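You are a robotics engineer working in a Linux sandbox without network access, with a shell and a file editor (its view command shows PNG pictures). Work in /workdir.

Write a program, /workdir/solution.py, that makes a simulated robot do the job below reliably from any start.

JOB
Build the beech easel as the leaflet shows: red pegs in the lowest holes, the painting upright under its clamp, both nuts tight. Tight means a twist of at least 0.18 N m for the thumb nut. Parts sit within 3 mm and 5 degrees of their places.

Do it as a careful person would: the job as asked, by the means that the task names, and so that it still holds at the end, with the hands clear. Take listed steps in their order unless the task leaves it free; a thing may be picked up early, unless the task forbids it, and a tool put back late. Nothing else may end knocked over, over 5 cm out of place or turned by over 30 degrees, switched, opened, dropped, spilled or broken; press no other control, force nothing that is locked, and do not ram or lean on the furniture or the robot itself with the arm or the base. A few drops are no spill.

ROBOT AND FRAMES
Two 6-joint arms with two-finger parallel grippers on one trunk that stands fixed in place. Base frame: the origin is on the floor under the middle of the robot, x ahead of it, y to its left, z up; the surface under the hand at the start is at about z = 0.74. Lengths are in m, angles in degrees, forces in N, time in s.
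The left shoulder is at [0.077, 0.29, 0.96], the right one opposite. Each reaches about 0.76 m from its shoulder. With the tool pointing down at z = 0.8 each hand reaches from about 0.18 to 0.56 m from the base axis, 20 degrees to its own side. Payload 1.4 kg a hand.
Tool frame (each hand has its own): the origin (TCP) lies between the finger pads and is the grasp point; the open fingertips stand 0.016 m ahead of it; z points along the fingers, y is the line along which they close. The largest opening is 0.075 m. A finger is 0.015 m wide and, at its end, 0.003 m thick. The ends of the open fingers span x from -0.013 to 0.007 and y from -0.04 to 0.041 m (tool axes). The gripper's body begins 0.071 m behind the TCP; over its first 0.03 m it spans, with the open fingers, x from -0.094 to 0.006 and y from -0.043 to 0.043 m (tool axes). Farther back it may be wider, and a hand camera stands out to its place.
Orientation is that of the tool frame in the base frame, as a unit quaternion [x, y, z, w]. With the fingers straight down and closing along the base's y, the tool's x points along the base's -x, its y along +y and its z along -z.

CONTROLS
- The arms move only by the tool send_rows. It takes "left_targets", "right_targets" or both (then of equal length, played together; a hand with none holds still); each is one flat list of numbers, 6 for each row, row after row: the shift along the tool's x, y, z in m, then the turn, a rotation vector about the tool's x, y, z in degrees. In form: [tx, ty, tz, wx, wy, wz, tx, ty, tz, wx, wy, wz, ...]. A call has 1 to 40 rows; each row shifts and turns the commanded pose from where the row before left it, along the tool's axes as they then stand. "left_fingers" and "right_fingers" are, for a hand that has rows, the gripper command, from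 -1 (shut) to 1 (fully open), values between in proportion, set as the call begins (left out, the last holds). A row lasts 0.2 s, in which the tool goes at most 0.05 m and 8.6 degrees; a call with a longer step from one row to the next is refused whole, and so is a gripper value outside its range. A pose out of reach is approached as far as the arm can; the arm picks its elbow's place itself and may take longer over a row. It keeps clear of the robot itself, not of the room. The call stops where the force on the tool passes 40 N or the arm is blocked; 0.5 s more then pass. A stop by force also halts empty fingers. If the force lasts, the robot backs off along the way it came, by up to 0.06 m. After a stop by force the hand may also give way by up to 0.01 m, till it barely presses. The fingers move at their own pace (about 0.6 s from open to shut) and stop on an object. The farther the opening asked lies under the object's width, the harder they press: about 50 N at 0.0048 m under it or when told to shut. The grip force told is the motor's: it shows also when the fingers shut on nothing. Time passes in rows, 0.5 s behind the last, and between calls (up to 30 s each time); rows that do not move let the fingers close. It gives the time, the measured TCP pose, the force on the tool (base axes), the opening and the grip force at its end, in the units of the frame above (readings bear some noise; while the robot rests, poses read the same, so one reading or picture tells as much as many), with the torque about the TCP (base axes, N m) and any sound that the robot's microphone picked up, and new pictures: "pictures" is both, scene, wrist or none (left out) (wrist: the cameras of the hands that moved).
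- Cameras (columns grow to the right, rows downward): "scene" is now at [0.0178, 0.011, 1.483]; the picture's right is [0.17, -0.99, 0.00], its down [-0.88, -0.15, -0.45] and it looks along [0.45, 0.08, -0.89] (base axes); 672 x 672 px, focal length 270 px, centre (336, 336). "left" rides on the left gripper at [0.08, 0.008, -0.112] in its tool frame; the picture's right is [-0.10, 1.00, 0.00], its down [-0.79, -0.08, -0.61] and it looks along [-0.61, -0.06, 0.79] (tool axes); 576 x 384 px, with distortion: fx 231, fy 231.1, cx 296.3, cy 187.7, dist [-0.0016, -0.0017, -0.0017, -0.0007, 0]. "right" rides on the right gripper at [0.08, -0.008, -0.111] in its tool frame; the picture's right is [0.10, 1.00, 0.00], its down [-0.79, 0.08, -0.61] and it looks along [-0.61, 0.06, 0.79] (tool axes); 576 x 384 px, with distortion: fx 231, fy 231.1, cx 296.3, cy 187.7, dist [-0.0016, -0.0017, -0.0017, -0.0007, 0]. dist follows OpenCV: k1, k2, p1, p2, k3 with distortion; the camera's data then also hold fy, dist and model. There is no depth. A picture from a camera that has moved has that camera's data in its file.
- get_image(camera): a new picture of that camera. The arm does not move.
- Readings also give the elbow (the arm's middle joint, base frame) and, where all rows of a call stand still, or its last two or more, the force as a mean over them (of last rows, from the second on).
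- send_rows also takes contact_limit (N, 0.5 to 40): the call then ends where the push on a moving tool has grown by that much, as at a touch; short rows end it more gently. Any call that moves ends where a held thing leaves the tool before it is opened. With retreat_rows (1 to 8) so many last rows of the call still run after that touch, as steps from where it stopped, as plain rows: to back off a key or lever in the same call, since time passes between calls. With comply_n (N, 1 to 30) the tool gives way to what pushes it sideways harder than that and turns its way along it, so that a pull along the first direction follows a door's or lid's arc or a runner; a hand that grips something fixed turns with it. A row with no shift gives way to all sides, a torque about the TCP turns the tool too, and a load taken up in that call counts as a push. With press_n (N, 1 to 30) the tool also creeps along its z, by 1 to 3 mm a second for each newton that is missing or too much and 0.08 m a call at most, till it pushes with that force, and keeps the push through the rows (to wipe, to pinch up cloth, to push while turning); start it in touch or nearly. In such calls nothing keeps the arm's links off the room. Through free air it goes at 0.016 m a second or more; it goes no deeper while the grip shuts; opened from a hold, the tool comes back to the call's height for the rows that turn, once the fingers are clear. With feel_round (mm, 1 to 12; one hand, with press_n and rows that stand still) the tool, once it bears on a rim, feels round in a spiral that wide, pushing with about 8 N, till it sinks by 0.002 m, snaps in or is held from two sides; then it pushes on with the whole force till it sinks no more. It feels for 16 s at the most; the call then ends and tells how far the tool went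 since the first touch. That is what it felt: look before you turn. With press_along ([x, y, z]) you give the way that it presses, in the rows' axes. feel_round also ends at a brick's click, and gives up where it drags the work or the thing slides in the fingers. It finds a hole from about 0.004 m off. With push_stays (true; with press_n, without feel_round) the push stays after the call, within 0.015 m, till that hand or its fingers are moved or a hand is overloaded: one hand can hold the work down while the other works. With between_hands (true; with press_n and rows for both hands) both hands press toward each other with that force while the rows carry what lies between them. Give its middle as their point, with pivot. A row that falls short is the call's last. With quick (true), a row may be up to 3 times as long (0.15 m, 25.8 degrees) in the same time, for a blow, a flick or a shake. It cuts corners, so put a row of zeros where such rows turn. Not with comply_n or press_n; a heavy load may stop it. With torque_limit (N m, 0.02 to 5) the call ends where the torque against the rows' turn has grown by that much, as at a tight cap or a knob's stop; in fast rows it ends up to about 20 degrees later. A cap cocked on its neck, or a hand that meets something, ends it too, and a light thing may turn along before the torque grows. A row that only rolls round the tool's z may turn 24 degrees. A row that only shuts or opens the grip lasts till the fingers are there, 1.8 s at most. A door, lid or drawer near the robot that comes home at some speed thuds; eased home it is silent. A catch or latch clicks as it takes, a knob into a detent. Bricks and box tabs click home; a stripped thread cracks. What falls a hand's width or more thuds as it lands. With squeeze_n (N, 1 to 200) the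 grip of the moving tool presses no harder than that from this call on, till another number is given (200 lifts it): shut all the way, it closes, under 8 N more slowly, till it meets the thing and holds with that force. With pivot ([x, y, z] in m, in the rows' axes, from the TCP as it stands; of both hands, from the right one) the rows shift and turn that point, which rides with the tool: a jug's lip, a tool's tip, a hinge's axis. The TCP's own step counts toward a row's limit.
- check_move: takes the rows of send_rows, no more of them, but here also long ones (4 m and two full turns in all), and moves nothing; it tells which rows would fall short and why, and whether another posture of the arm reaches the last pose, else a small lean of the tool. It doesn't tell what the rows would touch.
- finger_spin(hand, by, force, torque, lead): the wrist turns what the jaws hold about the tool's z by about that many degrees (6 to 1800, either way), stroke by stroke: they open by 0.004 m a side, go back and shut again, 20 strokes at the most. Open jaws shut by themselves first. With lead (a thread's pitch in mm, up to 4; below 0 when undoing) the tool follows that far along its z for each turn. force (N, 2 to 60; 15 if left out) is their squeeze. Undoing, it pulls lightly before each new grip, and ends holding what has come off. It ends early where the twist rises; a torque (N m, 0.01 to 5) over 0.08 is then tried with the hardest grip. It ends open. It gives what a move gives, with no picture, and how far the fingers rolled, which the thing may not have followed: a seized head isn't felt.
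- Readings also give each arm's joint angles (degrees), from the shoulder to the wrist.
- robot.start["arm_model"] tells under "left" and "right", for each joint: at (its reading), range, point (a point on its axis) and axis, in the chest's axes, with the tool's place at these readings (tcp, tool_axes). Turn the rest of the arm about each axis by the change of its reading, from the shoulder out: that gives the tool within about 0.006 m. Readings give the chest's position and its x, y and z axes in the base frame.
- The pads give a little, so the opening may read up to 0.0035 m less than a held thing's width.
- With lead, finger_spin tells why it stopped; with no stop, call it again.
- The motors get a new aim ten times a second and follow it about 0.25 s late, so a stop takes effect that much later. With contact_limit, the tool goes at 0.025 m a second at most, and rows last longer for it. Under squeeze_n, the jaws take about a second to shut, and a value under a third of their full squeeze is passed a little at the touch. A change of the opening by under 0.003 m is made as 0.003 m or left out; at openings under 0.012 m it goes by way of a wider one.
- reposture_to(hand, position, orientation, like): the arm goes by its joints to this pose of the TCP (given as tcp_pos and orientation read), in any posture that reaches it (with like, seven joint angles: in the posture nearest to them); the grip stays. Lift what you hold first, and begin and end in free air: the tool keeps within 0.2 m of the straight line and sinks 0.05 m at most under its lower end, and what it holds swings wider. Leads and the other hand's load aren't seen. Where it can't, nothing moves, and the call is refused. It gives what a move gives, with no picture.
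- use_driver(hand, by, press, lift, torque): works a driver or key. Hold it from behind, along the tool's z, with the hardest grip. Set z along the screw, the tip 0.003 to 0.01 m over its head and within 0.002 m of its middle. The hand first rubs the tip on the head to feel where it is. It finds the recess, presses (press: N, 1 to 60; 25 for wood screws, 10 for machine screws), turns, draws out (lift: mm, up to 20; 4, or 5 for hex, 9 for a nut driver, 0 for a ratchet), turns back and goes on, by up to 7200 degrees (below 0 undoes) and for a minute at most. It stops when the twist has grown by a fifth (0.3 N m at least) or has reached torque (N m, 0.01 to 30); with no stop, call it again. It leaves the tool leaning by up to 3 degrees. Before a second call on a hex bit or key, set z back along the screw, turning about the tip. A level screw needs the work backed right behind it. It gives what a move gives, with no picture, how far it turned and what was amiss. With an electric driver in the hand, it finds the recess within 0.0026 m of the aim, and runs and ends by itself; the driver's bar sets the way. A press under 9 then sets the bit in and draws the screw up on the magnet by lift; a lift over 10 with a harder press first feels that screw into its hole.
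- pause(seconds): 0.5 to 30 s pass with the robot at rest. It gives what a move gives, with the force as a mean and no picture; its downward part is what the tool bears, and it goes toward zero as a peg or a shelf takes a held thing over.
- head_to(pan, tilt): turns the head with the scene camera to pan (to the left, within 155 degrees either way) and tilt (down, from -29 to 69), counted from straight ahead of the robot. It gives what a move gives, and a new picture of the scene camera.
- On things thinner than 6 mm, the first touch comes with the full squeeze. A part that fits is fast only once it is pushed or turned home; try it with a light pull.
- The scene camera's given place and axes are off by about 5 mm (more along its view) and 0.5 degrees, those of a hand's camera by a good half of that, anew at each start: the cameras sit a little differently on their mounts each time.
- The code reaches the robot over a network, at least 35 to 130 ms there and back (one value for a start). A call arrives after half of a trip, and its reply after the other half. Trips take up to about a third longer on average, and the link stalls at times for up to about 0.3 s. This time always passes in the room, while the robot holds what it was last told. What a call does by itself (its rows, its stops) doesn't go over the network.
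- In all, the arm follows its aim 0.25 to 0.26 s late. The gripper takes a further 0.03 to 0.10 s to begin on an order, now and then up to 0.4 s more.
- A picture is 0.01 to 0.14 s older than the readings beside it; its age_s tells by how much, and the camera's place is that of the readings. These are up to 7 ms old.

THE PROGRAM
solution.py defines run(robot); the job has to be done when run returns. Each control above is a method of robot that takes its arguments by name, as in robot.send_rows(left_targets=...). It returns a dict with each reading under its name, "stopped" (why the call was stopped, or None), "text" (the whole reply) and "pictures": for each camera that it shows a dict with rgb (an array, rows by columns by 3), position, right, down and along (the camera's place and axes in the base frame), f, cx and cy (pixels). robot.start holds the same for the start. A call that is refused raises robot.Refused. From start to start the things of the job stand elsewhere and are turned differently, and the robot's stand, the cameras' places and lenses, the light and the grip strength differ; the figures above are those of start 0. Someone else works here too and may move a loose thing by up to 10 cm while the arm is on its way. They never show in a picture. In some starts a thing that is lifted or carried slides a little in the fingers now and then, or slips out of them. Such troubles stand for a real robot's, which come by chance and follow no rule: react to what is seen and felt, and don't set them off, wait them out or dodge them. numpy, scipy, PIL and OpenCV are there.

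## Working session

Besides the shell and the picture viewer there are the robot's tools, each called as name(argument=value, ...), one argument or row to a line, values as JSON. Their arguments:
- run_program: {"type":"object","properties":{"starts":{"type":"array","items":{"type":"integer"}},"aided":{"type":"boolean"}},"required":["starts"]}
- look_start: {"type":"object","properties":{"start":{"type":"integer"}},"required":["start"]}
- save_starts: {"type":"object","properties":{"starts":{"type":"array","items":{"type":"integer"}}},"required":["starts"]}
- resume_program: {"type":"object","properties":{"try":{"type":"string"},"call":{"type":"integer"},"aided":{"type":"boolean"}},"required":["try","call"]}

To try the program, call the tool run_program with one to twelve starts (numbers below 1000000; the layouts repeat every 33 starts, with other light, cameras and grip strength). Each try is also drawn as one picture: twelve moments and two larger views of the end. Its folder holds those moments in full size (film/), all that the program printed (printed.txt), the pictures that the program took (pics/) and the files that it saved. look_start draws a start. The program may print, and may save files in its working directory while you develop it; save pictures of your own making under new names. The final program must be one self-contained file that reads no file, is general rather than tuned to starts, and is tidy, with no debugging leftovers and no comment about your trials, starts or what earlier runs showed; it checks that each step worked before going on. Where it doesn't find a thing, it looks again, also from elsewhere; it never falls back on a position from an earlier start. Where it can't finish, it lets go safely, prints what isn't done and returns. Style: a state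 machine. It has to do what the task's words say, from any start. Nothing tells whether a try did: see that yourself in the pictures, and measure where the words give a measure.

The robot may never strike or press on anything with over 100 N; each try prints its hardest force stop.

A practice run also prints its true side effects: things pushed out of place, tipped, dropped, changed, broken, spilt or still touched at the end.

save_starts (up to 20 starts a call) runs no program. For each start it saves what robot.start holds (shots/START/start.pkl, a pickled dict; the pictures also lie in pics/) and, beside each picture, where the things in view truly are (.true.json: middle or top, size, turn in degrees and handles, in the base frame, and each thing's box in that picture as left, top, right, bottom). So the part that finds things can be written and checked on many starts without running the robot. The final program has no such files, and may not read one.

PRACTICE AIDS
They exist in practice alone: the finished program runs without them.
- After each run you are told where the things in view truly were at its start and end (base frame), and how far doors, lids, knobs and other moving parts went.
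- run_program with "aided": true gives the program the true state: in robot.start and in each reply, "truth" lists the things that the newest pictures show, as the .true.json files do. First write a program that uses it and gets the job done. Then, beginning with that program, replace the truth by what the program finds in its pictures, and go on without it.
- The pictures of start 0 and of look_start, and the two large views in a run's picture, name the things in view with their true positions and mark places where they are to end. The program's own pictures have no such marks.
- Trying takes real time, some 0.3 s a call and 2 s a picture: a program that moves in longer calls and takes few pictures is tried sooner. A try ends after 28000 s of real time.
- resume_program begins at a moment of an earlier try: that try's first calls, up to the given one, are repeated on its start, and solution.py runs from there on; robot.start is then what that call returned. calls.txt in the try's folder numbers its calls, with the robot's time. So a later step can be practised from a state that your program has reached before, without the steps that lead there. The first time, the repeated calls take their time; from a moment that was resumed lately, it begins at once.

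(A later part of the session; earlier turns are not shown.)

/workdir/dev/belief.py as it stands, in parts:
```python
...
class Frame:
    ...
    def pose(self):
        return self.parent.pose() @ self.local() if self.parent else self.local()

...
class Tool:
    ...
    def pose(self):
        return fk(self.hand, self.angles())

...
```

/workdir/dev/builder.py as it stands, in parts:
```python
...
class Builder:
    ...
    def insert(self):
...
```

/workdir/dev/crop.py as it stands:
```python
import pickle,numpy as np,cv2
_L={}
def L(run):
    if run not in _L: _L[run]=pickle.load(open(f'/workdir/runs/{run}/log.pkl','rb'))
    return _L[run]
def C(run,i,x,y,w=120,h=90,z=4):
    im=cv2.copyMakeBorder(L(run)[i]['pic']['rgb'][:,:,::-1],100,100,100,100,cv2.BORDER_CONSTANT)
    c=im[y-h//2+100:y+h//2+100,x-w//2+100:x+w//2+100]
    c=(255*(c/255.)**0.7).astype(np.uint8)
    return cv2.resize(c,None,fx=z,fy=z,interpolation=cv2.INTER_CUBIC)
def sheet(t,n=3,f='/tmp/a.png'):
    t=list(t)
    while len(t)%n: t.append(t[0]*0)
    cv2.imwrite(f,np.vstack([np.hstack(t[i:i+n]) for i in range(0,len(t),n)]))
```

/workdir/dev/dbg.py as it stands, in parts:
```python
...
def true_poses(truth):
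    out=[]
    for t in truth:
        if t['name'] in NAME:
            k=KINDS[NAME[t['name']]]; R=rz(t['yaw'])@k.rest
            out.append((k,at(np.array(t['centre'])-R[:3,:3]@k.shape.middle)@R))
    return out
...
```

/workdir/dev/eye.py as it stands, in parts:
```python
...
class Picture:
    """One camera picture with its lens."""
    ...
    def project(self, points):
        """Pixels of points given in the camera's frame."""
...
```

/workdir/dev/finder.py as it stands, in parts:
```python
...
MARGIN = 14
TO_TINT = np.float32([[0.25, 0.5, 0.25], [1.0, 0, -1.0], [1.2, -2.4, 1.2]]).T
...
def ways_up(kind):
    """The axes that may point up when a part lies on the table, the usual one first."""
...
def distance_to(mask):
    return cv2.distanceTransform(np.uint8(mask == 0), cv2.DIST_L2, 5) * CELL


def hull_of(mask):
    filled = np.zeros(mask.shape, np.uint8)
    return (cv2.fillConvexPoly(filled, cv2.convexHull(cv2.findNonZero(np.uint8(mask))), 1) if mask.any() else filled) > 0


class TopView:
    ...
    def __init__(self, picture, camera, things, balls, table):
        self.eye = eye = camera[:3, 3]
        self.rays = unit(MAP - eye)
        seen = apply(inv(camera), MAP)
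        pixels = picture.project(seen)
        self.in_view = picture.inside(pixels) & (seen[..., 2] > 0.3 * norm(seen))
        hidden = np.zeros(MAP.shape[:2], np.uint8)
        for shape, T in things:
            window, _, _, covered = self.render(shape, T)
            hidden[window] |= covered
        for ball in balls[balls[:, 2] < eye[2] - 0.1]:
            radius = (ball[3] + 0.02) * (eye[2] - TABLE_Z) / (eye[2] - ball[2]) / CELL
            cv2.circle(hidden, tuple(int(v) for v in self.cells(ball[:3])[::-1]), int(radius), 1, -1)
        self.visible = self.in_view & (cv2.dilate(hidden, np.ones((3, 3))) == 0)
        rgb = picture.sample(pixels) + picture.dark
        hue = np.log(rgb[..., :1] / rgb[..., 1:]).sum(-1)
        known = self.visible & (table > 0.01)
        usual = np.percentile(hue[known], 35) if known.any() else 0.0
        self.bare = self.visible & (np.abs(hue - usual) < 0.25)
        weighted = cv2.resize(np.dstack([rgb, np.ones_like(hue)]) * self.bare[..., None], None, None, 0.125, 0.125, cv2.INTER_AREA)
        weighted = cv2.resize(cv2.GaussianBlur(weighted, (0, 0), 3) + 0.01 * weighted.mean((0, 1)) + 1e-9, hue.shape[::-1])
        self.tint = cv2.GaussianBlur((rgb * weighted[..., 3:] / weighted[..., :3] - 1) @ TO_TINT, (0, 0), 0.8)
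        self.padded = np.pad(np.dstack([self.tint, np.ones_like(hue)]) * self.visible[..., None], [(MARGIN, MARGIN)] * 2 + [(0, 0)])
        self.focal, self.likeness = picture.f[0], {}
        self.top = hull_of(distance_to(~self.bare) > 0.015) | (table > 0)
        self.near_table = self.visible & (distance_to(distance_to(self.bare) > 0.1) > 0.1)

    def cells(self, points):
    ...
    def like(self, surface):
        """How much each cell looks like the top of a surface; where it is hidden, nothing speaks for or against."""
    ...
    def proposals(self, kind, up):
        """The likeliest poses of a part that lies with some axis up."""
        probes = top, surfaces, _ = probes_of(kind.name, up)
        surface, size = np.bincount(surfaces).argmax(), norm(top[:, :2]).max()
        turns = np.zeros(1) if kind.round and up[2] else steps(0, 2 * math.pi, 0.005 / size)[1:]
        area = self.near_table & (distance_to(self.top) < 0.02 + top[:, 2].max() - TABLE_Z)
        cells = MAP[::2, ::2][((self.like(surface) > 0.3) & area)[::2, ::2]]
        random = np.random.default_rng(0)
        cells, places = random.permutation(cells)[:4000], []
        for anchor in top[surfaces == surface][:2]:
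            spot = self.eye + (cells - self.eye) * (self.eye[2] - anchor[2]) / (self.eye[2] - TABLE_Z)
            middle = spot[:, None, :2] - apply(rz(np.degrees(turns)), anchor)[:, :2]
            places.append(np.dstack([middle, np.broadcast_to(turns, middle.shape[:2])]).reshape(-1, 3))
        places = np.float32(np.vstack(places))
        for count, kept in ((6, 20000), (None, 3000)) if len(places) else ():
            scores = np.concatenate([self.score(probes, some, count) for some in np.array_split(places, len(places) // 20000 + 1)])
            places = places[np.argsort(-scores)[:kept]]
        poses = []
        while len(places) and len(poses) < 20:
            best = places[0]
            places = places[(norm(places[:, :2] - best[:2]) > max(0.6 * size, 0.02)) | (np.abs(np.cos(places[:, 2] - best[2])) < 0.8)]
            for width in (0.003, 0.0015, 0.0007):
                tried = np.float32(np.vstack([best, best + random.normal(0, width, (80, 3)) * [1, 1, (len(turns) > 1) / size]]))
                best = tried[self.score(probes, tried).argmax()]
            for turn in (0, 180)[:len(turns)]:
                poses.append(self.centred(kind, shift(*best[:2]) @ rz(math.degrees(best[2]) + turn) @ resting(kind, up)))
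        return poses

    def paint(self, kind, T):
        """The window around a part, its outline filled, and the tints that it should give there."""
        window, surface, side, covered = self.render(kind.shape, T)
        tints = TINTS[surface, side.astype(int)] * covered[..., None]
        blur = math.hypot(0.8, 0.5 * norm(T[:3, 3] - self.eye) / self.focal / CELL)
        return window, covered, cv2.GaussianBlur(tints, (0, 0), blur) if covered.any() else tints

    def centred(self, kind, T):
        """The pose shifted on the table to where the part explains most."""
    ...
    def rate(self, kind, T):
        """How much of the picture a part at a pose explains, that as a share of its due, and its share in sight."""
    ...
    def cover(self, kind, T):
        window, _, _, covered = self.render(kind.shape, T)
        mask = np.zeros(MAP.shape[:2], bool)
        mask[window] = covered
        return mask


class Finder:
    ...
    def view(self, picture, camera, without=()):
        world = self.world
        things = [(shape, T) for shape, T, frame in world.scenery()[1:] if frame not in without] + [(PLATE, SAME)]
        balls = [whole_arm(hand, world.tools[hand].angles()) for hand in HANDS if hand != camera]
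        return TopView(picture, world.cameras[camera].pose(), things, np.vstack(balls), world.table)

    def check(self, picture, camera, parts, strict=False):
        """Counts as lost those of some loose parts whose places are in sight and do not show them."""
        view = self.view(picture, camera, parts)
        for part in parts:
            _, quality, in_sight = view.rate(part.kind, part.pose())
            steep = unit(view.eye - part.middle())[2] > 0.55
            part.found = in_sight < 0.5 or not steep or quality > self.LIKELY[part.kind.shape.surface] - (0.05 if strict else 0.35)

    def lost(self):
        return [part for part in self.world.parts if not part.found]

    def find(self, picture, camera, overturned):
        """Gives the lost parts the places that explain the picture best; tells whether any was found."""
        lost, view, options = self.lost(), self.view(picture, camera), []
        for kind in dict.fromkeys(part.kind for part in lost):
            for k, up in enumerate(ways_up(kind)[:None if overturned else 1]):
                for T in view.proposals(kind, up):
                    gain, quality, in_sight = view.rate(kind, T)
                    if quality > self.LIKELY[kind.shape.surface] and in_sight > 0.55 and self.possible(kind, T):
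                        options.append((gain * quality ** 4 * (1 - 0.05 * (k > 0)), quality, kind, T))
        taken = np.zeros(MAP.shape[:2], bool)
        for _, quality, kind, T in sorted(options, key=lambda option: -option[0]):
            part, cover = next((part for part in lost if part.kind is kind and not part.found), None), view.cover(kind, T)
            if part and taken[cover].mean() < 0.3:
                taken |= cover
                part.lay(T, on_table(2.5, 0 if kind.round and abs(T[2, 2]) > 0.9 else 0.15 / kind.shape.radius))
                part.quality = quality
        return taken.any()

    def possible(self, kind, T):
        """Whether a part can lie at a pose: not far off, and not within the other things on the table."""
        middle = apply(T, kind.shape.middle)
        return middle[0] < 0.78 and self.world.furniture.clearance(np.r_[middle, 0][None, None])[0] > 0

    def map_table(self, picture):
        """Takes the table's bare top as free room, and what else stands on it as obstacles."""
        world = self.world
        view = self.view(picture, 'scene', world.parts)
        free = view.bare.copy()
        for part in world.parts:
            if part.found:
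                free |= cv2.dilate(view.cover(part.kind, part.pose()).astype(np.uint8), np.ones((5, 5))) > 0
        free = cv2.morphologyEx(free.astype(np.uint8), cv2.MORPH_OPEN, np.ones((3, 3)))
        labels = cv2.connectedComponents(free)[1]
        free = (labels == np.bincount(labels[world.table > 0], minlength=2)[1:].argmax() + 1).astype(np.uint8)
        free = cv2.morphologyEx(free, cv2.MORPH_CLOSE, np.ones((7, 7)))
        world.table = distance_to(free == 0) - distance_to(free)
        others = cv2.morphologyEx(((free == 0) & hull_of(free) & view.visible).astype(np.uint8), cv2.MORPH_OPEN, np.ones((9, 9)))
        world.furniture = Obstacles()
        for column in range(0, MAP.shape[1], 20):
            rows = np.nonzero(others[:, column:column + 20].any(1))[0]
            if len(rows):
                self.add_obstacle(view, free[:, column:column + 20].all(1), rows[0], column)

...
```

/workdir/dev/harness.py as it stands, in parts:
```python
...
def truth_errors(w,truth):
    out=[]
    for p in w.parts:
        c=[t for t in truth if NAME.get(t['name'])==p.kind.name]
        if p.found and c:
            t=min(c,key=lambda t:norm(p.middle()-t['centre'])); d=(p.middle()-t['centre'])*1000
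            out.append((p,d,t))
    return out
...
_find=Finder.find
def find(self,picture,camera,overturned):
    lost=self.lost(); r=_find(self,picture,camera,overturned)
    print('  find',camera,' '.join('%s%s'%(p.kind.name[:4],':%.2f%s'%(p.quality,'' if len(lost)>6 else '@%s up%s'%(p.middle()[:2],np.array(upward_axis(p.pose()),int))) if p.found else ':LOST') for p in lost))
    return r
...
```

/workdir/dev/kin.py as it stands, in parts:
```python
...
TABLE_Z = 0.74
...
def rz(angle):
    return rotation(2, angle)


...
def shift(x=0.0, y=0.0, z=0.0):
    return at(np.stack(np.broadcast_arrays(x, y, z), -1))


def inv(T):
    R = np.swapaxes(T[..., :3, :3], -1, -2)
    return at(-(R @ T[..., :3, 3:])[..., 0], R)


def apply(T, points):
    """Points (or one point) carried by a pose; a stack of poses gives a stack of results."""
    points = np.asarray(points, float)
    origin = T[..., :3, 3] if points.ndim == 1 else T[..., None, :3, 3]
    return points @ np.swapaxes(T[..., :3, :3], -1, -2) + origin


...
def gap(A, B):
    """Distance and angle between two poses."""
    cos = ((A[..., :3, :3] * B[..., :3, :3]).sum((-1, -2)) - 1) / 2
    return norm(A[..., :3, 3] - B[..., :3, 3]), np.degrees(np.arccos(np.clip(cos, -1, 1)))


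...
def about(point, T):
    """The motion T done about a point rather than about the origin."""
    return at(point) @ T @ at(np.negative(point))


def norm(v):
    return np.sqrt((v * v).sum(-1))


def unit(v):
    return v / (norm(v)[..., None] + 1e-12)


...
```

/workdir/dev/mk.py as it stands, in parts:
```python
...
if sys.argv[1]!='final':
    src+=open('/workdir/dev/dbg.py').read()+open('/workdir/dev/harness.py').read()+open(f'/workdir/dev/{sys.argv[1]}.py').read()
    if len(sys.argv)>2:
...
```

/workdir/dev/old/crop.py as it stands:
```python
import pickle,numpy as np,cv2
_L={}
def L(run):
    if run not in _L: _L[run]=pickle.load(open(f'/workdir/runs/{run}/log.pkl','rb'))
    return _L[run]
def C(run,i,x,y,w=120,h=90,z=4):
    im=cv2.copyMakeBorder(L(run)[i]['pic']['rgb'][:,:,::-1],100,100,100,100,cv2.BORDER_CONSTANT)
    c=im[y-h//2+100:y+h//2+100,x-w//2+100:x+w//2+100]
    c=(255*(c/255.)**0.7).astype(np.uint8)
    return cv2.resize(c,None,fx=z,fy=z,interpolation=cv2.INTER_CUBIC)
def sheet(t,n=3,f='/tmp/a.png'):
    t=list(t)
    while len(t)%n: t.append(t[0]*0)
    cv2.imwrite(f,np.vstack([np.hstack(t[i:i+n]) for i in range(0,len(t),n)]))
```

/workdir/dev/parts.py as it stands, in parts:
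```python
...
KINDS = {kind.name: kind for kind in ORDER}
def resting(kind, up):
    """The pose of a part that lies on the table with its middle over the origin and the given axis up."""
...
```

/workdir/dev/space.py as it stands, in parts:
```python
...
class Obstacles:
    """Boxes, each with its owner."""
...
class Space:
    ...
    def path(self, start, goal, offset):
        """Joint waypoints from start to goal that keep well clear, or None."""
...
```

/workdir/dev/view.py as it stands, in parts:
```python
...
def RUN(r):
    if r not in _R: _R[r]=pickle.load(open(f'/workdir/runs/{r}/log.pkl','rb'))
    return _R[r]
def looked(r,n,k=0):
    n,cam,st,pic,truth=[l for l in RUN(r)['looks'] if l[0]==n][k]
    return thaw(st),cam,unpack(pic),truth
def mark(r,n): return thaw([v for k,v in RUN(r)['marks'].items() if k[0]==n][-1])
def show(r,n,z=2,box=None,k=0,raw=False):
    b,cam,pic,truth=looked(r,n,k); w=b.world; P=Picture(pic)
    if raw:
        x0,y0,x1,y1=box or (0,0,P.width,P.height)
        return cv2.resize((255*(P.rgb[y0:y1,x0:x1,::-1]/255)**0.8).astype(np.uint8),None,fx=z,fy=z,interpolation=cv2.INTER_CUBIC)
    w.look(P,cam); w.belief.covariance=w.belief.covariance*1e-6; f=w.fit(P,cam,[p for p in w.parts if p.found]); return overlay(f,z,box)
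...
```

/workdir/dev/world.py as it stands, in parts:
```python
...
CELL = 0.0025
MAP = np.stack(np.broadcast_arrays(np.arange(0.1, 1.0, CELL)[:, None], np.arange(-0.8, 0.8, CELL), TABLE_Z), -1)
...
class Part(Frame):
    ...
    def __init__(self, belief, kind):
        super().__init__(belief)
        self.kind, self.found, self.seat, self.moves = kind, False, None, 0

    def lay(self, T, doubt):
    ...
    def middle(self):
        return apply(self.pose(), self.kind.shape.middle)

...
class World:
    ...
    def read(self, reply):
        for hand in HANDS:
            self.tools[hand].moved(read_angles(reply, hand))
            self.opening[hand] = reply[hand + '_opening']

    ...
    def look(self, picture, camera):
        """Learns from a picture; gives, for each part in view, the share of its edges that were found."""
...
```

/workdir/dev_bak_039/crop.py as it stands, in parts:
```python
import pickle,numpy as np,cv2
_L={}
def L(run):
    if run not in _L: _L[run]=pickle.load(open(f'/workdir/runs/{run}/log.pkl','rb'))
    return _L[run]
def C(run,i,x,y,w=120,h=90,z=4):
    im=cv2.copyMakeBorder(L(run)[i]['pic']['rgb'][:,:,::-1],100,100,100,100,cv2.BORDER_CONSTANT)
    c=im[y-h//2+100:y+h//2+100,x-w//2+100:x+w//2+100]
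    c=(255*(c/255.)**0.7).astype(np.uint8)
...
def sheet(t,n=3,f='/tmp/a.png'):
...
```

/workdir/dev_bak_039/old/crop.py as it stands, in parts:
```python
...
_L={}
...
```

```bash
cd /workdir/dev; cat > /tmp/c1.py <<'E'
import sys; sys.path.insert(0,'/workdir/dev')
from view import *
r='038_start4'
print([(l[0],l[1]) for l in RUN(r)['looks']][:60])
b,cam,pic,truth=looked(r,5); print([t for t in truth if 'cup' in t['name']])
ims=[]
for n in (5,89,90):
    try:
        b,cam,pic,truth=looked(r,n)
    except Exception as e: print(n,e); continue
    P=Picture(pic); c=[t for t in truth if 'cup' in t['name']]
    print(n,cam,c and c[0]['centre'],b.world.parts[-1].found and b.world.parts[-1].middle())
    px=P.project(apply(inv(b.world.cameras[cam].pose()),np.array([[0.255,-0.224,0.757]])))[0].astype(int)
    s=50 if cam=='scene' else 100
    x0,y0=max(px[0]-s,0),max(px[1]-s,0)
    ims.append(cv2.resize(show(r,n,1,(x0,y0,x0+2*s,y0+2*s),raw=True),(500,500),interpolation=cv2.INTER_CUBIC))
sheet(ims,3)
E
python3 /tmp/c1.py; grep -n -A12 "^#87 " ../runs/038_start4/printed.txt | cut -c1-200;  grep -n -A12 "^#299 " ../runs/038_start4/printed.txt | cut -c1-200
```

```text
[(5, 'scene'), (6, 'left'), (8, 'right'), (10, 'left'), (12, 'right'), (14, 'left'), (16, 'right'), (18, 'left'), (20, 'right'), (22, 'left'), (24, 'right'), (26, 'left'), (28, 'right'), (30, 'left'), (32, 'right'), (34, 'left'), (36, 'right'), (38, 'left'), (40, 'right'), (42, 'left'), (44, 'right'), (46, 'left'), (48, 'right'), (50, 'left'), (52, 'right'), (54, 'scene'), (55, 'right'), (56, 'right'), (61, 'right'), (62, 'right'), (66, 'right'), (67, 'right'), (68, 'right'), (71, 'right'), (73, 'right'), (77, 'right'), (78, 'right'), (79, 'right'), (82, 'right'), (83, 'right'), (87, 'right'), (88, 'right'), (89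, 'right'), (96, 'scene'), (97, 'right'), (98, 'right'), (101, 'right'), (102, 'right'), (106, 'right'), (108, 'right'), (109, 'right'), (113, 'right'), (114, 'right'), (118, 'right'), (120, 'right'), (121, 'right'), (124, 'right'), (125, 'right'), (127, 'left'), (129, 'right')]
[{'name': 'dipper cup', 'centre': [0.255, -0.224, 0.757], 'size': [0.032, 0.032, 0.034], 'yaw': -88.0, 'tilt': 0, 'foot_top_z': [0.74, 0.774]}]
5 scene [0.255, -0.224, 0.757] False
89 right [0.314, -0.293, 0.757] [ 0.241 -0.229  0.757]
90 list index out of range
92:#87 386s choose 
93:#87 386s approach cup right seat None
94-  look#88 cup:0.30 
95-  look#89 cup:0.00 
96-#89 395s take cup right seat None
97-  settle 1.0 [-0.2  1.   0.3 -0.1  0.1  0. ]
98-Trouble: the cup is not between the fingers.
99-#91 401s recover cup right seat None
100-#94 405s search 
101-  look#96 cup:0.01 
102-  find scene cup:0.89@[ 0.3 -0.3] up[0 0 1]
103-#96 411s choose 
104-#96 411s approach cup right seat None
105-  look#97 cup:0.29 
304:#299 930s approach upright right seat None
305-  look#300 upri:0.94 err [-0.9 -6.  -0. ] sill [-15.  -4.   0.]
306-  look#301 upri:0.92 pain:0.35 err [-0.9 -6.  -0. ] sill [-15.  -4.   0.]
307-#301 938s take upright right seat None
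308-  settle 20.9 18.2 18.8 18.4 18.4 [ 10.9 -10.7   9.8   1.7   1.7  -1.2]
309-Trouble: the upright is not between the fingers.
310-VERDICT foot 0,1,0 | foot 0,0,0 | dipp 0,0,0 t2 | upri 0,0,-1
```

View /tmp/a.png

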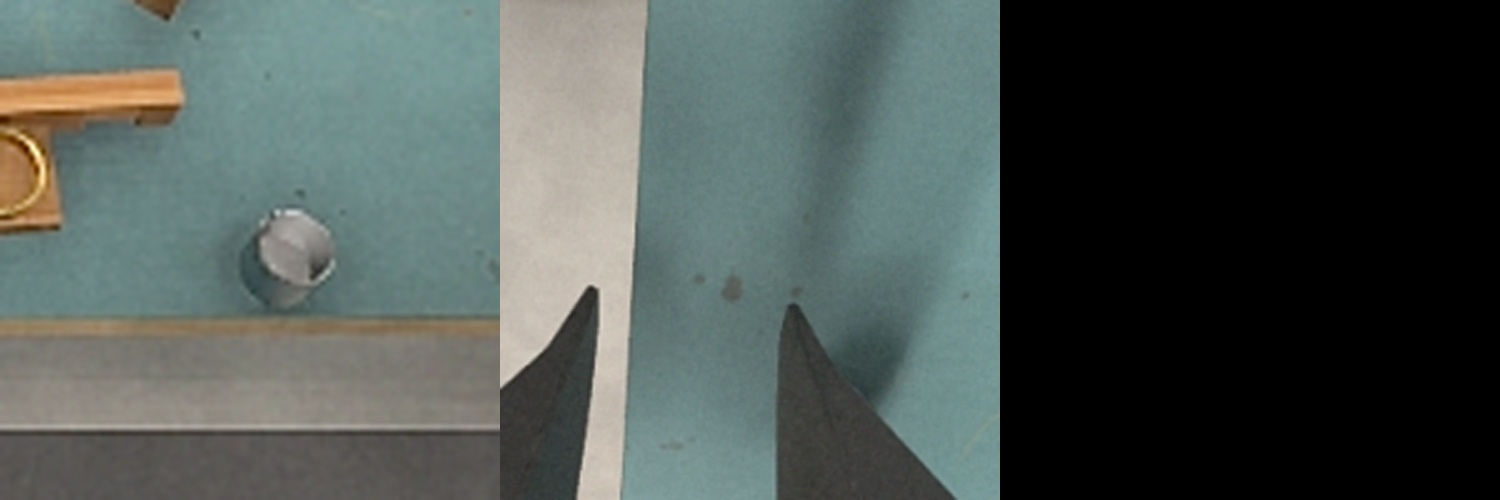

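```bash
cd /workdir/dev; cat > /tmp/c2.py <<'E'
import sys; sys.path.insert(0,'/workdir/dev')
from view import *
r='038_start4'
K=KINDS['cup']
for n in (5,8,12,16,20,88,89):
    b,cam,pic,truth=looked(r,n); P=Picture(pic); w=b.world
    if n==5:
        b2=mark(r,5); w=b2.world; b=b2
    w.look(P,cam)
    v=b.finder.view(P,cam,[w.parts[-1]])
    T=shift(0.255,-0.224)@resting(K,(0,0,1.))
    T2=v.centred(K,T)
    print(n,cam,'rate',np.round(v.rate(K,T),2),np.round(v.rate(K,T2),2),T2[:2,3],'possible',b.finder.possible(K,T2), 'steep',unit(v.eye-T[:3,3])[2].round(2), w.parts[-1].found and np.round(v.rate(K,w.parts[-1].pose()),2))
    pr=v.proposals(K,(0,0,1.))
    print('  ',[(p[:2,3].round(3).tolist(),round(v.rate(K,p)[1],2)) for p in pr[:8]])
    if n==5:
        win,cov,want=v.paint(K,T2)
        f=lambda t:cv2.resize(np.clip(t*150+100,0,255).astype(np.uint8),None,fx=14,fy=14,interpolation=cv2.INTER_NEAREST)
        sheet([f(v.tint[win]),f(want)],2)
E
python3 /tmp/c2.py; cat /tmp/dry_a.txt
```

```text
5 scene rate [9.63 0.21 1.  ] [31.63  0.7   1.  ] [ 0.25  -0.237] possible False steep 0.92 False
   [([0.477, -0.752], np.float64(-0.38)), ([0.476, -0.752], np.float64(-0.42)), ([0.753, -0.754], np.float64(-0.43)), ([0.493, -0.751], np.float64(-0.85)), ([0.598, -0.75], np.float64(-1.06)), ([0.622, -0.75], np.float64(-1.09)), ([0.754, -0.755], np.float64(-0.46)), ([0.663, -0.75], np.float64(-1.12))]
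8 right rate [18.99  0.03  1.  ] [44.76  0.55  1.  ] [ 0.251 -0.237] possible False steep 0.98 False
   [([0.871, -0.234], np.float64(-0.38)), ([0.251, -0.235], np.float64(0.51)), ([0.272, 0.027], np.float64(0.11)), ([0.382, 0.04], np.float64(0.32)), ([0.557, -0.183], np.float64(0.26)), ([0.384, 0.041], np.float64(0.26)), ([0.318, -0.154], np.float64(0.24)), ([0.319, -0.155], np.float64(0.18))]
12 right rate [0. 0. 0.] [0. 0. 0.] [ 0.22  -0.259] possible True steep 0.87 False
   [([0.504, 0.156], np.float64(-1.12)), ([0.453, 0.091], np.float64(0.24)), ([0.528, 0.099], np.float64(0.24)), ([0.291, 0.016], np.float64(0.4)), ([0.658, -0.021], np.float64(-3.95)), ([0.639, 0.162], np.float64(-0.42)), ([0.643, -0.005], np.float64(-1.49)), ([0.437, 0.103], np.float64(0.5))]
16 right rate [35.01 -0.6   1.  ] [61.08 -0.45  1.  ] [ 0.249 -0.235] possible False steep 1.0 False
   [([0.869, -0.597], np.float64(0.02)), ([0.879, -0.471], np.float64(-1.08)), ([0.877, -0.452], np.float64(-0.87)), ([0.869, -0.581], np.float64(-0.07)), ([0.869, -0.596], np.float64(0.02)), ([0.877, -0.445], np.float64(-0.74)), ([0.876, -0.402], np.float64(-0.5)), ([0.877, -0.385], np.float64(-0.61))]
20 right rate [20.21 -0.19  1.  ] [38.38  0.5   0.93] [ 0.248 -0.234] possible False steep 0.92 False
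   [([0.43, -0.74], np.float64(-0.56)), ([0.429, -0.741], np.float64(-0.61)), ([0.429, -0.74], np.float64(-0.54)), ([0.438, -0.74], np.float64(-0.57)), ([0.43, -0.741], np.float64(-0.6)), ([0.429, -0.741], np.float64(-0.59)), ([0.359, -0.739], np.float64(-0.58)), ([0.371, -0.74], np.float64(-0.57))]
88 right rate [3.34 0.41 1.  ] [26.4   0.85  1.  ] [ 0.24  -0.228] possible True steep 0.94 [25.93  0.88  1.  ]
   [([0.208, -0.224], np.float64(-2.62)), ([0.708, -0.697], np.float64(-2.74)), ([0.711, -0.704], np.float64(-5.71)), ([0.815, -0.589], np.float64(0.56)), ([0.756, -0.687], np.float64(-1.57)), ([0.813, -0.588], np.float64(0.56)), ([0.814, -0.589], np.float64(0.54)), ([0.811, -0.6], np.float64(0.33))]
89 right rate [-21.49   0.18   0.96] [18.14 -1.33  0.81] [ 0.221 -0.258] possible True steep 0.91 [-22.3    0.19   1.  ]
   [([0.677, -0.665], np.float64(-4.82)), ([0.682, -0.663], np.float64(-4.2)), ([0.786, -0.6], np.float64(0.2)), ([0.786, -0.6], np.float64(0.2)), ([0.486, -0.318], np.float64(0.26)), ([0.771, -0.591], np.float64(0.26)), ([0.559, -0.443], np.float64(0.42)), ([0.672, -0.666], np.float64(-5.48))]
23 site [ 0.42 -0.44] -80.0 12+20s 25 (siL) siR0 (foR) foR1 (foL) foR1 (diL) diR2 (upL) upR1 (upL) upR2 (peL) peR5 (peL) peR6 leR7 (paL) paR1 clR2 (heL) heR1 nuR1 nuR5 cuR0
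24 site [ 0.4  -0.37] -50.0 12+26s 25 (foR) (leR) (nuR) (cuR) (siL) siR1 foR2 foR4 diR2 (upL) upR1 (upL) upR1 peR5 peR6 leR6 (paL) paR1 clR0 (heL) heR0 nuR1 (nuR) nuR3 cuR0
25 site [ 0.43 -0.44] -80.0 8+24s 23 (leR) (clR) (nuR) siR1 (foR) foR1 (foR) foR1 diR2 (upL) upR1 (upL) upR2 peR5 peR6 leR7 (paL) paR1 clR0 heR2 nuR1 nuR5 cuR0
26 site [ 0.45 -0.27] -60.0 9+22s 26 (foR) (cuR) (siL) siR0 foR0 (foL) foR2 diR2 (upL) upR1 (upL) upR2 peR6 (peL) peR6 (leR) leR6 (paL) paR1 (clR tw) clR0 (heL) heR1 nuR3 nuR7 cuR0
27 site [ 0.41 -0.39] -50.0 9+18s 24 (clR) (cuR) siR1 foR2 (foL) foR2 (diL) diR2 (upL) upR1 (upL) upR1 peR5 (peL) peR3 leR7 (paL) paR1 clR0 (heL) heR0 nuR1 nuR4 cuR0
28 site [0.42 0.28] -40.0 8+22s 27 (heL) siL0 (foR) foL2 (foL) foL2 diL3 (upL) upL1 (upL) upL1 peL5 (peR) peL4 (leR) leL6 (paL) paL1 (clR) clL0 heL1 nuL5 (nuR rake) (nuR) nuL4 (cuR) cuL0
```

```bash
cd /workdir/dev; python3 - <<'E'
def sub(f,*pairs):
    s=open(f).read()
    for a,b in zip(pairs[::2],pairs[1::2]):
        assert s.count(a)==1,(f,s.count(a),a)
        s=s.replace(a,b)
    open(f,'w').write(s)
open('ed.py','w').write('''def sub(f,*pairs):
    s=open(f).read()
    for a,b in zip(pairs[::2],pairs[1::2]):
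        assert s.count(a)==1,(f,s.count(a),a)
        s=s.replace(a,b)
    open(f,'w').write(s)
''')
sub('finder.py',
'''        self.tint = cv2.GaussianBlur((rgb * weighted[..., 3:] / weighted[..., :3] - 1) @ TO_TINT, (0, 0), 0.8)
        self.padded = np.pad(np.dstack([self.tint, np.ones_like(hue)]) * self.visible[..., None], [(MARGIN, MARGIN)] * 2 + [(0, 0)])
        self.focal, self.likeness = picture.f[0], {}
        self.top = hull_of(distance_to(~self.bare) > 0.015) | (table > 0)
        self.near_table = self.visible & (distance_to(distance_to(self.bare) > 0.1) > 0.1)
''','''        self.tint = cv2.GaussianBlur((rgb * weighted[..., 3:] / weighted[..., :3] - 1) @ TO_TINT, (0, 0), 0.8)
        self.visible &= (distance_to(hull_of(distance_to(~self.bare) > 0.015)) < 0.015) | (table > 0.01)
        self.padded = np.pad(np.dstack([self.tint, np.ones_like(hue)]) * self.visible[..., None], [(MARGIN, MARGIN)] * 2 + [(0, 0)])
        self.focal, self.likeness = picture.f[0], {}
        self.near_table = self.visible & (distance_to(distance_to(self.bare) > 0.1) > 0.1)
''',
'''        area = self.near_table & (distance_to(self.top) < 0.02 + top[:, 2].max() - TABLE_Z)
        cells = MAP[::2, ::2][((self.like(surface) > 0.3) & area)[::2, ::2]]
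''','''        cells = MAP[::2, ::2][((self.like(surface) > 0.3) & self.near_table)[::2, ::2]]
''',
'''            _, quality, in_sight = view.rate(part.kind, part.pose())
            steep = unit(view.eye - part.middle())[2] > 0.55
            part.found = in_sight < 0.5 or not steep or quality > self.LIKELY[part.kind.shape.surface] - (0.05 if strict else 0.35)
''','''            gain, quality, in_sight = view.rate(part.kind, part.pose())
            if in_sight > 0.5 and unit(view.eye - part.middle())[2] > 0.55:
                part.found = gain > 0 and quality > self.LIKELY[part.kind.shape.surface] - (0.05 if strict else 0.35)
''',
'''    def find(self, picture, camera, overturned):''','''    def find(self, picture, camera):''',
'''        for kind in dict.fromkeys(part.kind for part in lost):
            for k, up in enumerate(ways_up(kind)[:None if overturned else 1]):
''','''        for kind in dict.fromkeys(part.kind for part in lost):
            upset = any(part.upset for part in lost if part.kind is kind)
            for k, up in enumerate(ways_up(kind)[:None if upset else 1]):
''',
'''        world.furniture = Obstacles()
        for column''','''        if self.lost():
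            _, labels, sizes, _ = cv2.connectedComponentsWithStats(others)
            others &= sizes[labels, cv2.CC_STAT_AREA] > 0.02 / CELL ** 2
        world.furniture = Obstacles()
        for column''')
sub('world.py','''        self.kind, self.found, self.seat, self.moves = kind, False, None, 0
''','''        self.kind, self.found, self.seat, self.moves, self.upset = kind, False, None, 0, False
''')
sub('harness.py','def find(self,picture,camera,overturned):','def find(self,picture,camera):','_find(self,picture,camera,overturned)','_find(self,picture,camera)')
E
cat t_find.py; ls ../runs | grep 029 | wc -l; cat /tmp/dry_a.txt | tail -3
```

```text
import os; os.environ['MODS']='head kin shapes parts eye belief space world finder dbg'
from lib import *
import pickle,time,sys
from crop import sheet
def unpack(p):
    p=dict(p); p['rgb']=cv2.imdecode(p['rgb'],1); return p
def errors(w,truth):
    out=[]
    for p in w.parts:
        c=[T for k,T in true_poses(truth) if k is p.kind]
        if not p.found: out.append('%s LOST'%p.kind.name); continue
        if not c: continue
        T=min(c,key=lambda T:norm(apply(T,p.kind.shape.middle)-p.middle()))
        d=norm(apply(T,p.kind.shape.middle)-p.middle())*1000; a=gap(T@p.kind.spins,p.pose())[1].min()
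        out.append('%s %.2f%s'%(p.kind.name[:4],p.quality,'' if d<25 and a<8 else ' BAD(%.0f,%.0f)'%(d,a)))
    return ' '.join(out)
def survey(s):
    L=pickle.load(open(f'/workdir/runs/029_start{s}/survey.pkl','rb'))
    st=dict(L[0][1]); st['pictures']={c:unpack(p) for c,_,p in L[:3]}
    w=World(st); F=Finder(w)
    for h in HANDS: w.fit(Picture(st['pictures'][h]),h,[w.tools[h]]).accept()
    cam,r,p=L[3]; w.read(r); P=Picture(unpack(p)); w.aim_head(P)
    F.find(P,cam,False)
    if not all(p.found for p in w.parts): F.find(P,cam,False)
    sup=w.look(P,cam); F.map_table(P)
    return w,F,L,P,sup
if __name__=='__main__':
  T=[]
  for s in (1,2,6,9,11,19,21,32):
    t=time.time(); w,F,L,P,sup=survey(s)
    print(s,'%.1fs'%(time.time()-t),errors(w,L[3][1]['truth']),'| sup',np.round(np.percentile(list(sup.values()),[0,50]),2),len(w.furniture.boxes))
    if 0: print('    false',sorted([(round(float(q),2),k.name,T[:2,3].round(2).tolist()) for _,q,k,T in F.options if min(norm(apply(T,k.shape.middle)-p.middle())-p.kind.shape.radius for p in w.parts if p.found)>0.01])[::-1][:3])
    if 'w' in sys.argv:
      for cam,r,p in L[4:]:
        w.read(r); Q=Picture(unpack(p)); sup=w.look(Q,cam); v=F.view(Q,cam,w.parts)
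        print('   ',cam,' '.join('%s %.2f/%.2f'%(p.kind.name[:4],q,sup.get(p,-1)) for p in w.parts if p.found for _,q,i in [v.rate(p.kind,p.pose())] if i>0.55 and (q<0.85 or sup.get(p,1)<0.5)),end='')
        if not all(p.found for p in w.parts):
            t=time.time(); lost=[p for p in w.parts if not p.found]; F.find(Q,cam,True); print(" found",[(p.kind.name,round(float(p.quality),2)) for p in lost if p.found],end="")
        print()
      print('   ->',[x for x in errors(w,L[3][1]['truth']).split() if 'BAD' in x or 'LOST' in x])
    im=cv2.remap(P.rgb,*P.project(apply(inv(w.cameras['scene'].pose()),MAP)).astype(np.float32).transpose(2,0,1),cv2.INTER_LINEAR).astype(np.uint8)[:,:,::-1].copy()
    im[np.abs(w.table)<0.003]=(0,0,255)
    for into,half,*_ in w.furniture.boxes:
        c=inv(into)[:2,3]; a,b=[tuple(((c+k*half[:2]-MAP[0,0,:2])/CELL).astype(int)[::-1].tolist()) for k in (-1,1)]; cv2.rectangle(im,a,b,(255,0,255),1)
    T.append(im[::-1,::-1])
  sheet(T[:6],2)
8
28 site [0.42 0.28] -40.0 8+22s 27 (heL) siL0 (foR) foL2 (foL) foL2 diL3 (upL) upL1 (upL) upL1 peL5 (peR) peL4 (leR) leL6 (paL) paL1 (clR) clL0 heL1 nuL5 (nuR rake) (nuR) nuL4 (cuR) cuL0
29 site [0.42 0.28] -40.0 9+30s 28 (heL) siR3 (foL) foL2 (foR) foL2 (diR) diL2 (upL) upL1 (upL) upL1 peL5 (peL) peL4 (leR) leL6 (paL) paL1 (clR) clL0 heL1 (nuR) nuL3 (nuR) nuL4 (cuR) cuL0
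30 site [0.41 0.39] 50.0 11+24s 24 (siR) siL0 foL2 (foR) foL2 diL3 (upL) upL1 (upL) upL1 peL4 peL5 (leR) leL6 paL1 (clR) clL0 heL1 (nuR) nuL4 (nuR) nuL4 (cuR) cuL0
```

```bash
cd /workdir/dev; sed -i 's/F.find(P,cam,False)/F.find(P,cam)/g; s/F.find(Q,cam,True)/F.find(Q,cam)/' t_find.py; python3 t_find.py; cat > /tmp/c3.py <<'E'
import sys; sys.path.insert(0,'/workdir/dev')
from view import *
for r in ('038_start1','038_start3','038_start4','038_start5'):
    b,cam,pic,truth=looked(r,5); P=Picture(pic); w=b.world
    for p in w.parts: p.upset=False
    while b.finder.lost() and b.finder.find(P,cam): w.look(P,cam)
    print(r,max(norm(d) for p,d,t in truth_errors(w,truth)))
E
python3 /tmp/c3.py
```

```text
1 5.0s sill 0.97 foot 0.96 foot 0.96 dipper rail LOST upri 0.93 upri 0.88 BAD(27,178) peg 0.96 peg 0.94 ledg 0.98 pain 0.90 clam 0.97 head 0.99 nut 0.97 nut 0.97 cup 0.59 | sup [0.36 0.53] 36
2 4.8s sill 0.96 foot 0.96 foot 0.95 dipp 0.96 upri 0.95 upri 0.92 peg 0.96 peg 0.96 ledg 0.98 pain 0.88 clam 0.97 head 0.98 nut 0.97 nut 0.98 cup 0.90 | sup [0.42 0.81] 49
6 4.5s sill 0.95 foot 0.97 foot 0.94 dipp 0.94 upri 0.95 upri 0.92 peg 0.97 peg 0.97 ledg 0.98 pain 0.92 clam 0.97 head 0.98 nut 0.98 nut 0.98 cup 0.82 | sup [0.42 0.72] 39
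9 4.0s sill 0.98 foot 0.97 foot 0.97 dipp 0.95 upri 0.97 upri 0.94 peg 0.97 peg 0.97 ledg 0.96 pain 0.89 clam 0.97 head 0.99 nut 0.98 nut 0.98 cup 0.85 | sup [0.56 0.84] 39
11 3.9s sill 0.96 foot 0.96 foot 0.98 dipp 0.95 upri 0.95 upri 0.94 peg 0.97 peg 0.97 ledg 0.98 pain 0.93 clam 0.98 head 0.98 nut 0.98 nut 0.98 cup 0.93 | sup [0.43 0.83] 39
19 4.2s sill 0.94 foot 0.97 foot 0.98 dipp 0.96 upri 0.95 upri 0.96 peg 0.97 peg 0.95 ledg 0.99 pain 0.88 clam 0.97 head 0.99 nut 0.98 nut 0.98 cup 0.80 | sup [0.52 0.7 ] 39
21 4.2s sill 0.98 foot 0.97 foot 0.97 dipp 0.95 upri 0.96 upri 0.94 peg 0.97 peg 0.97 ledg 0.98 pain 0.89 clam 0.97 head 0.98 nut 0.97 nut 0.98 cup 0.70 | sup [0.46 0.72] 39
32 4.1s sill 0.97 foot 0.97 foot 0.97 dipp 0.97 upri 0.97 upri 0.96 peg 0.97 peg 0.97 ledg 0.98 pain 0.88 clam 0.97 head 0.98 nut 0.97 nut 0.97 cup 0.88 | sup [0.47 0.73] 39
  find scene sill:0.97 foot:0.96 foot:0.96 dipp:LOST upri:0.92 upri:0.87 peg:0.96 peg:0.87 ledg:0.98 pain:0.90 clam:0.97 head:0.99 nut:0.96 nut:0.97 cup:0.61
  find scene dipp:LOST
038_start1 27.815110288482384
  find scene sill:0.97 foot:0.95 foot:0.97 dipp:0.95 upri:0.98 upri:0.95 peg:0.97 peg:0.96 ledg:0.98 pain:0.87 clam:0.97 head:0.98 nut:0.98 nut:0.98 cup:0.90
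038_start3 14.198519073197629
  find scene sill:0.98 foot:0.96 foot:0.98 dipp:0.96 upri:0.95 upri:0.93 peg:0.97 peg:0.97 ledg:0.98 pain:0.91 clam:0.97 head:0.99 nut:0.97 nut:0.97 cup:0.75
038_start4 15.63416864060771
  find scene sill:0.98 foot:0.96 foot:0.96 dipp:0.96 upri:0.96 upri:0.93 peg:0.97 peg:0.97 ledg:0.98 pain:0.92 clam:0.97 head:0.99 nut:0.97 nut:0.97 cup:0.89
038_start5 8.257874742917297
```

```bash
cd /workdir/dev; cat > /tmp/c3.py <<'E'
import sys; sys.path.insert(0,'/workdir/dev')
from view import *
r='038_start1'
b,cam,pic,truth=looked(r,5); P=Picture(pic); w=b.world
for p in w.parts: p.upset=False
v=b.finder.view(P,cam)
for k,T in true_poses(truth):
    T2=v.centred(k,T); print(k.name,T[:2,3].round(3),(T2-T)[:2,3].round(3),np.round(v.rate(k,T2),2))
im=cv2.remap(P.rgb,*P.project(apply(inv(w.cameras['scene'].pose()),MAP)).astype(np.float32).transpose(2,0,1),cv2.INTER_LINEAR).astype(np.uint8)[:,:,::-1].copy()
im2=im.copy(); im2[~v.visible]//=3; im2[v.bare,1]=200
sheet([cv2.resize(i[:280][::-1,::-1],None,fx=2,fy=2) for i in (im,im2)],1)
E
python3 /tmp/c3.py
```

```text
sill [0.465 0.065] [-0.006 -0.003] [2453.85    0.97    1.  ]
foot [0.406 0.19 ] [-0.004 -0.003] [1821.36    0.96    1.  ]
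foot [ 0.389 -0.092] [-0.004 -0.001] [1860.83    0.96    1.  ]
dipper rail [0.213 0.06 ] [-0.002 -0.003] [720.65   0.96   0.49]
cup [ 0.293 -0.179] [-0.001  0.001] [33.25  0.63  1.  ]
upright [0.31 0.25] [-0.004 -0.003] [1977.      0.91    1.  ]
peg [0.275 0.145] [-0.001 -0.003] [130.44   0.95   1.  ]
upright [0.296 0.285] [ 0.011 -0.035] [1909.49    0.85    1.  ]
peg [0.209 0.225] [ 0.001 -0.001] [71.17  0.91  0.69]
ledge [ 0.453 -0.204] [-0.003  0.001] [3880.36    0.98    1.  ]
painting [0.476 0.45 ] [-0.006 -0.005] [1516.91    0.89    1.  ]
clamp [ 0.429 -0.342] [-0.003  0.003] [1239.93    0.97    1.  ]
head rail [0.455 0.391] [-0.006 -0.004] [1515.6     0.98    1.  ]
nut [ 0.259 -0.381] [-0.001  0.001] [46.08  0.96  1.  ]
nut [0.303 0.087] [-0.004 -0.001] [32.82  0.97  1.  ]
```

View /tmp/a.png

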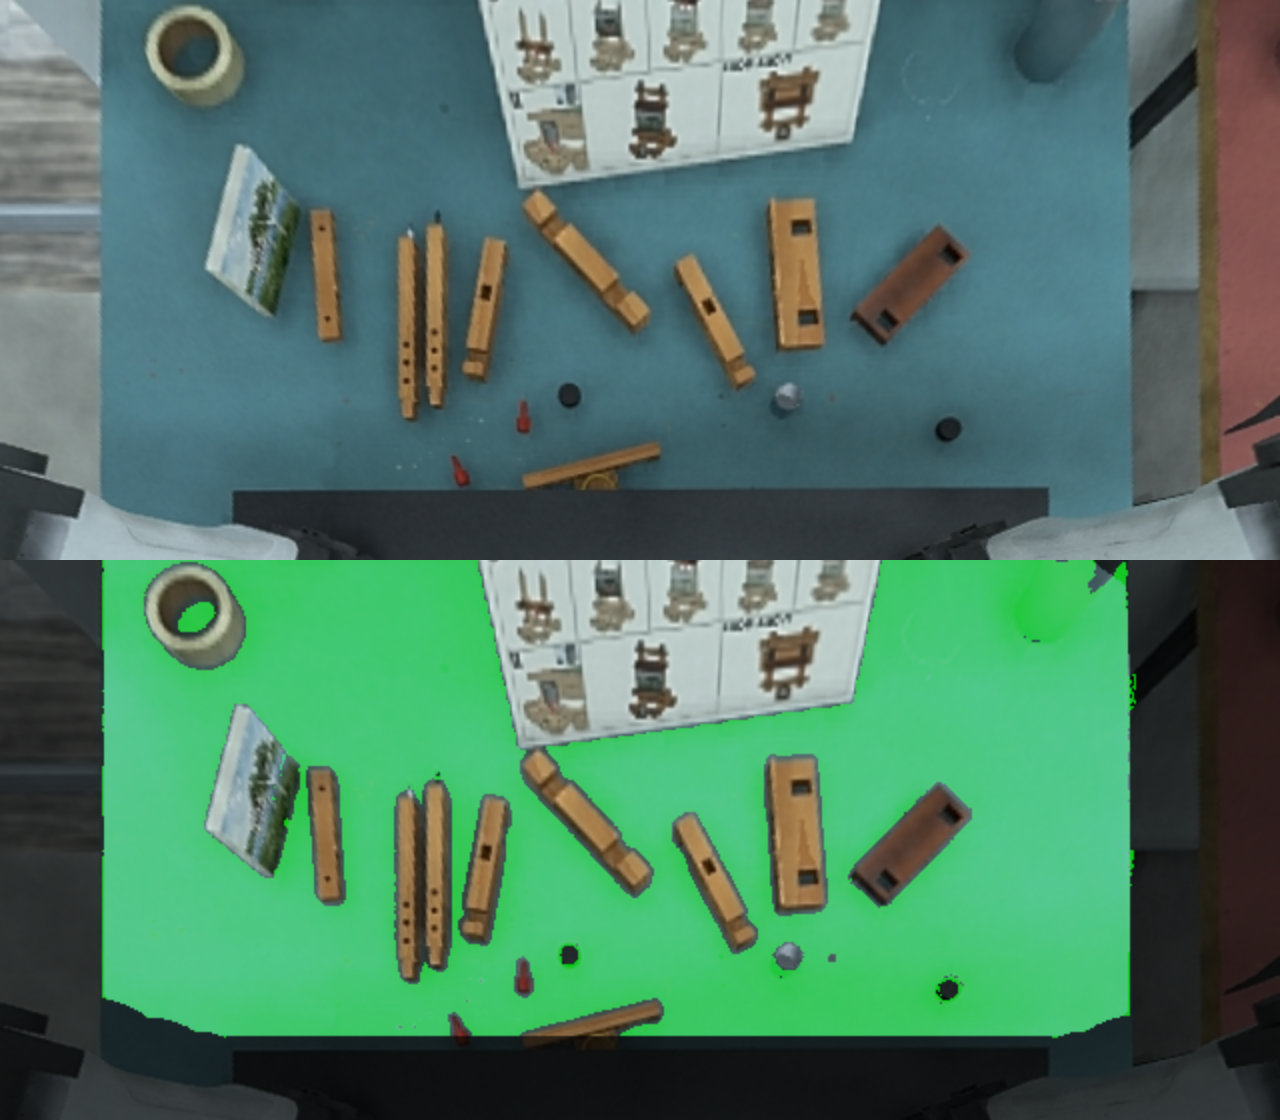

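```bash
cd /workdir/dev; python3 - <<'E'
from ed import sub
sub('finder.py',
'''            part, cover = next((part for part in lost if part.kind is kind and not part.found), None), view.cover(kind, T)
            if part and taken[cover].mean() < 0.3:
                taken |= cover
''','''            part, cover = next(part for part in lost if part.kind is kind), view.cover(kind, T)
            if taken[cover].mean() < 0.3 and not part.found:
                taken |= cover
''',
'''                part.found = gain > 0 and quality > self.LIKELY[part.kind.shape.surface] - (0.05 if strict else 0.35)
''','''                part.found = gain > 0 and quality > self.LIKELY[part.kind.shape.surface] - (0.05 if strict else 0.35)
                turned = about(part.middle(), rz(180)) @ part.pose()
                if strict and gap(turned, part.pose() @ part.kind.spins)[1].min() > 10:
                    part.found &= view.rate(part.kind, view.centred(part.kind, turned))[0] < 1.02 * gain
''')
E
sed -i 's/    if not all(p.found for p in w.parts): F.find(P,cam)/    while F.lost() and F.find(P,cam): pass/' t_find.py; python3 t_find.py
```

```text
1 5.2s sill 0.97 foot 0.96 foot 0.96 dipper rail LOST upri 0.93 upri 0.95 peg 0.96 peg 0.94 ledg 0.98 pain 0.90 clam 0.97 head 0.99 nut 0.97 nut 0.97 cup 0.59 | sup [0.4  0.55] 36
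2 4.7s sill 0.96 foot 0.96 foot 0.95 dipp 0.96 upri 0.95 upri 0.92 peg 0.96 peg 0.95 ledg 0.98 pain 0.88 clam 0.97 head 0.98 nut 0.97 nut 0.98 cup 0.90 | sup [0.42 0.81] 49
6 4.5s sill 0.95 foot 0.97 foot 0.94 dipp 0.94 upri 0.95 upri 0.93 peg 0.97 peg 0.97 ledg 0.98 pain 0.92 clam 0.97 head 0.98 nut 0.98 nut 0.98 cup 0.82 | sup [0.42 0.72] 39
9 4.2s sill 0.98 foot 0.97 foot 0.97 dipp 0.95 upri 0.97 upri 0.96 peg 0.97 peg 0.98 ledg 0.96 pain 0.89 clam 0.97 head 0.99 nut 0.98 nut 0.98 cup 0.85 | sup [0.56 0.84] 39
11 4.0s sill 0.96 foot 0.96 foot 0.98 dipp 0.95 upri 0.95 upri 0.93 peg 0.97 peg 0.97 ledg 0.98 pain 0.93 clam 0.98 head 0.98 nut 0.98 nut 0.98 cup 0.93 | sup [0.43 0.83] 39
19 4.4s sill 0.94 foot 0.97 foot 0.98 dipp 0.96 upri 0.95 upri 0.96 peg 0.97 peg 0.95 ledg 0.99 pain 0.88 clam 0.97 head 0.99 nut 0.98 nut 0.98 cup 0.80 | sup [0.52 0.7 ] 39
21 4.5s sill 0.98 foot 0.97 foot 0.97 dipp 0.95 upri 0.96 upri 0.93 peg 0.97 peg 0.97 ledg 0.98 pain 0.89 clam 0.97 head 0.98 nut 0.97 nut 0.98 cup 0.70 | sup [0.46 0.72] 39
32 4.8s sill 0.97 foot 0.97 foot 0.97 dipp 0.97 upri 0.97 upri 0.96 peg 0.97 peg 0.97 ledg 0.98 pain 0.88 clam 0.97 head 0.98 nut 0.97 nut 0.97 cup 0.88 | sup [0.46 0.73] 39
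```

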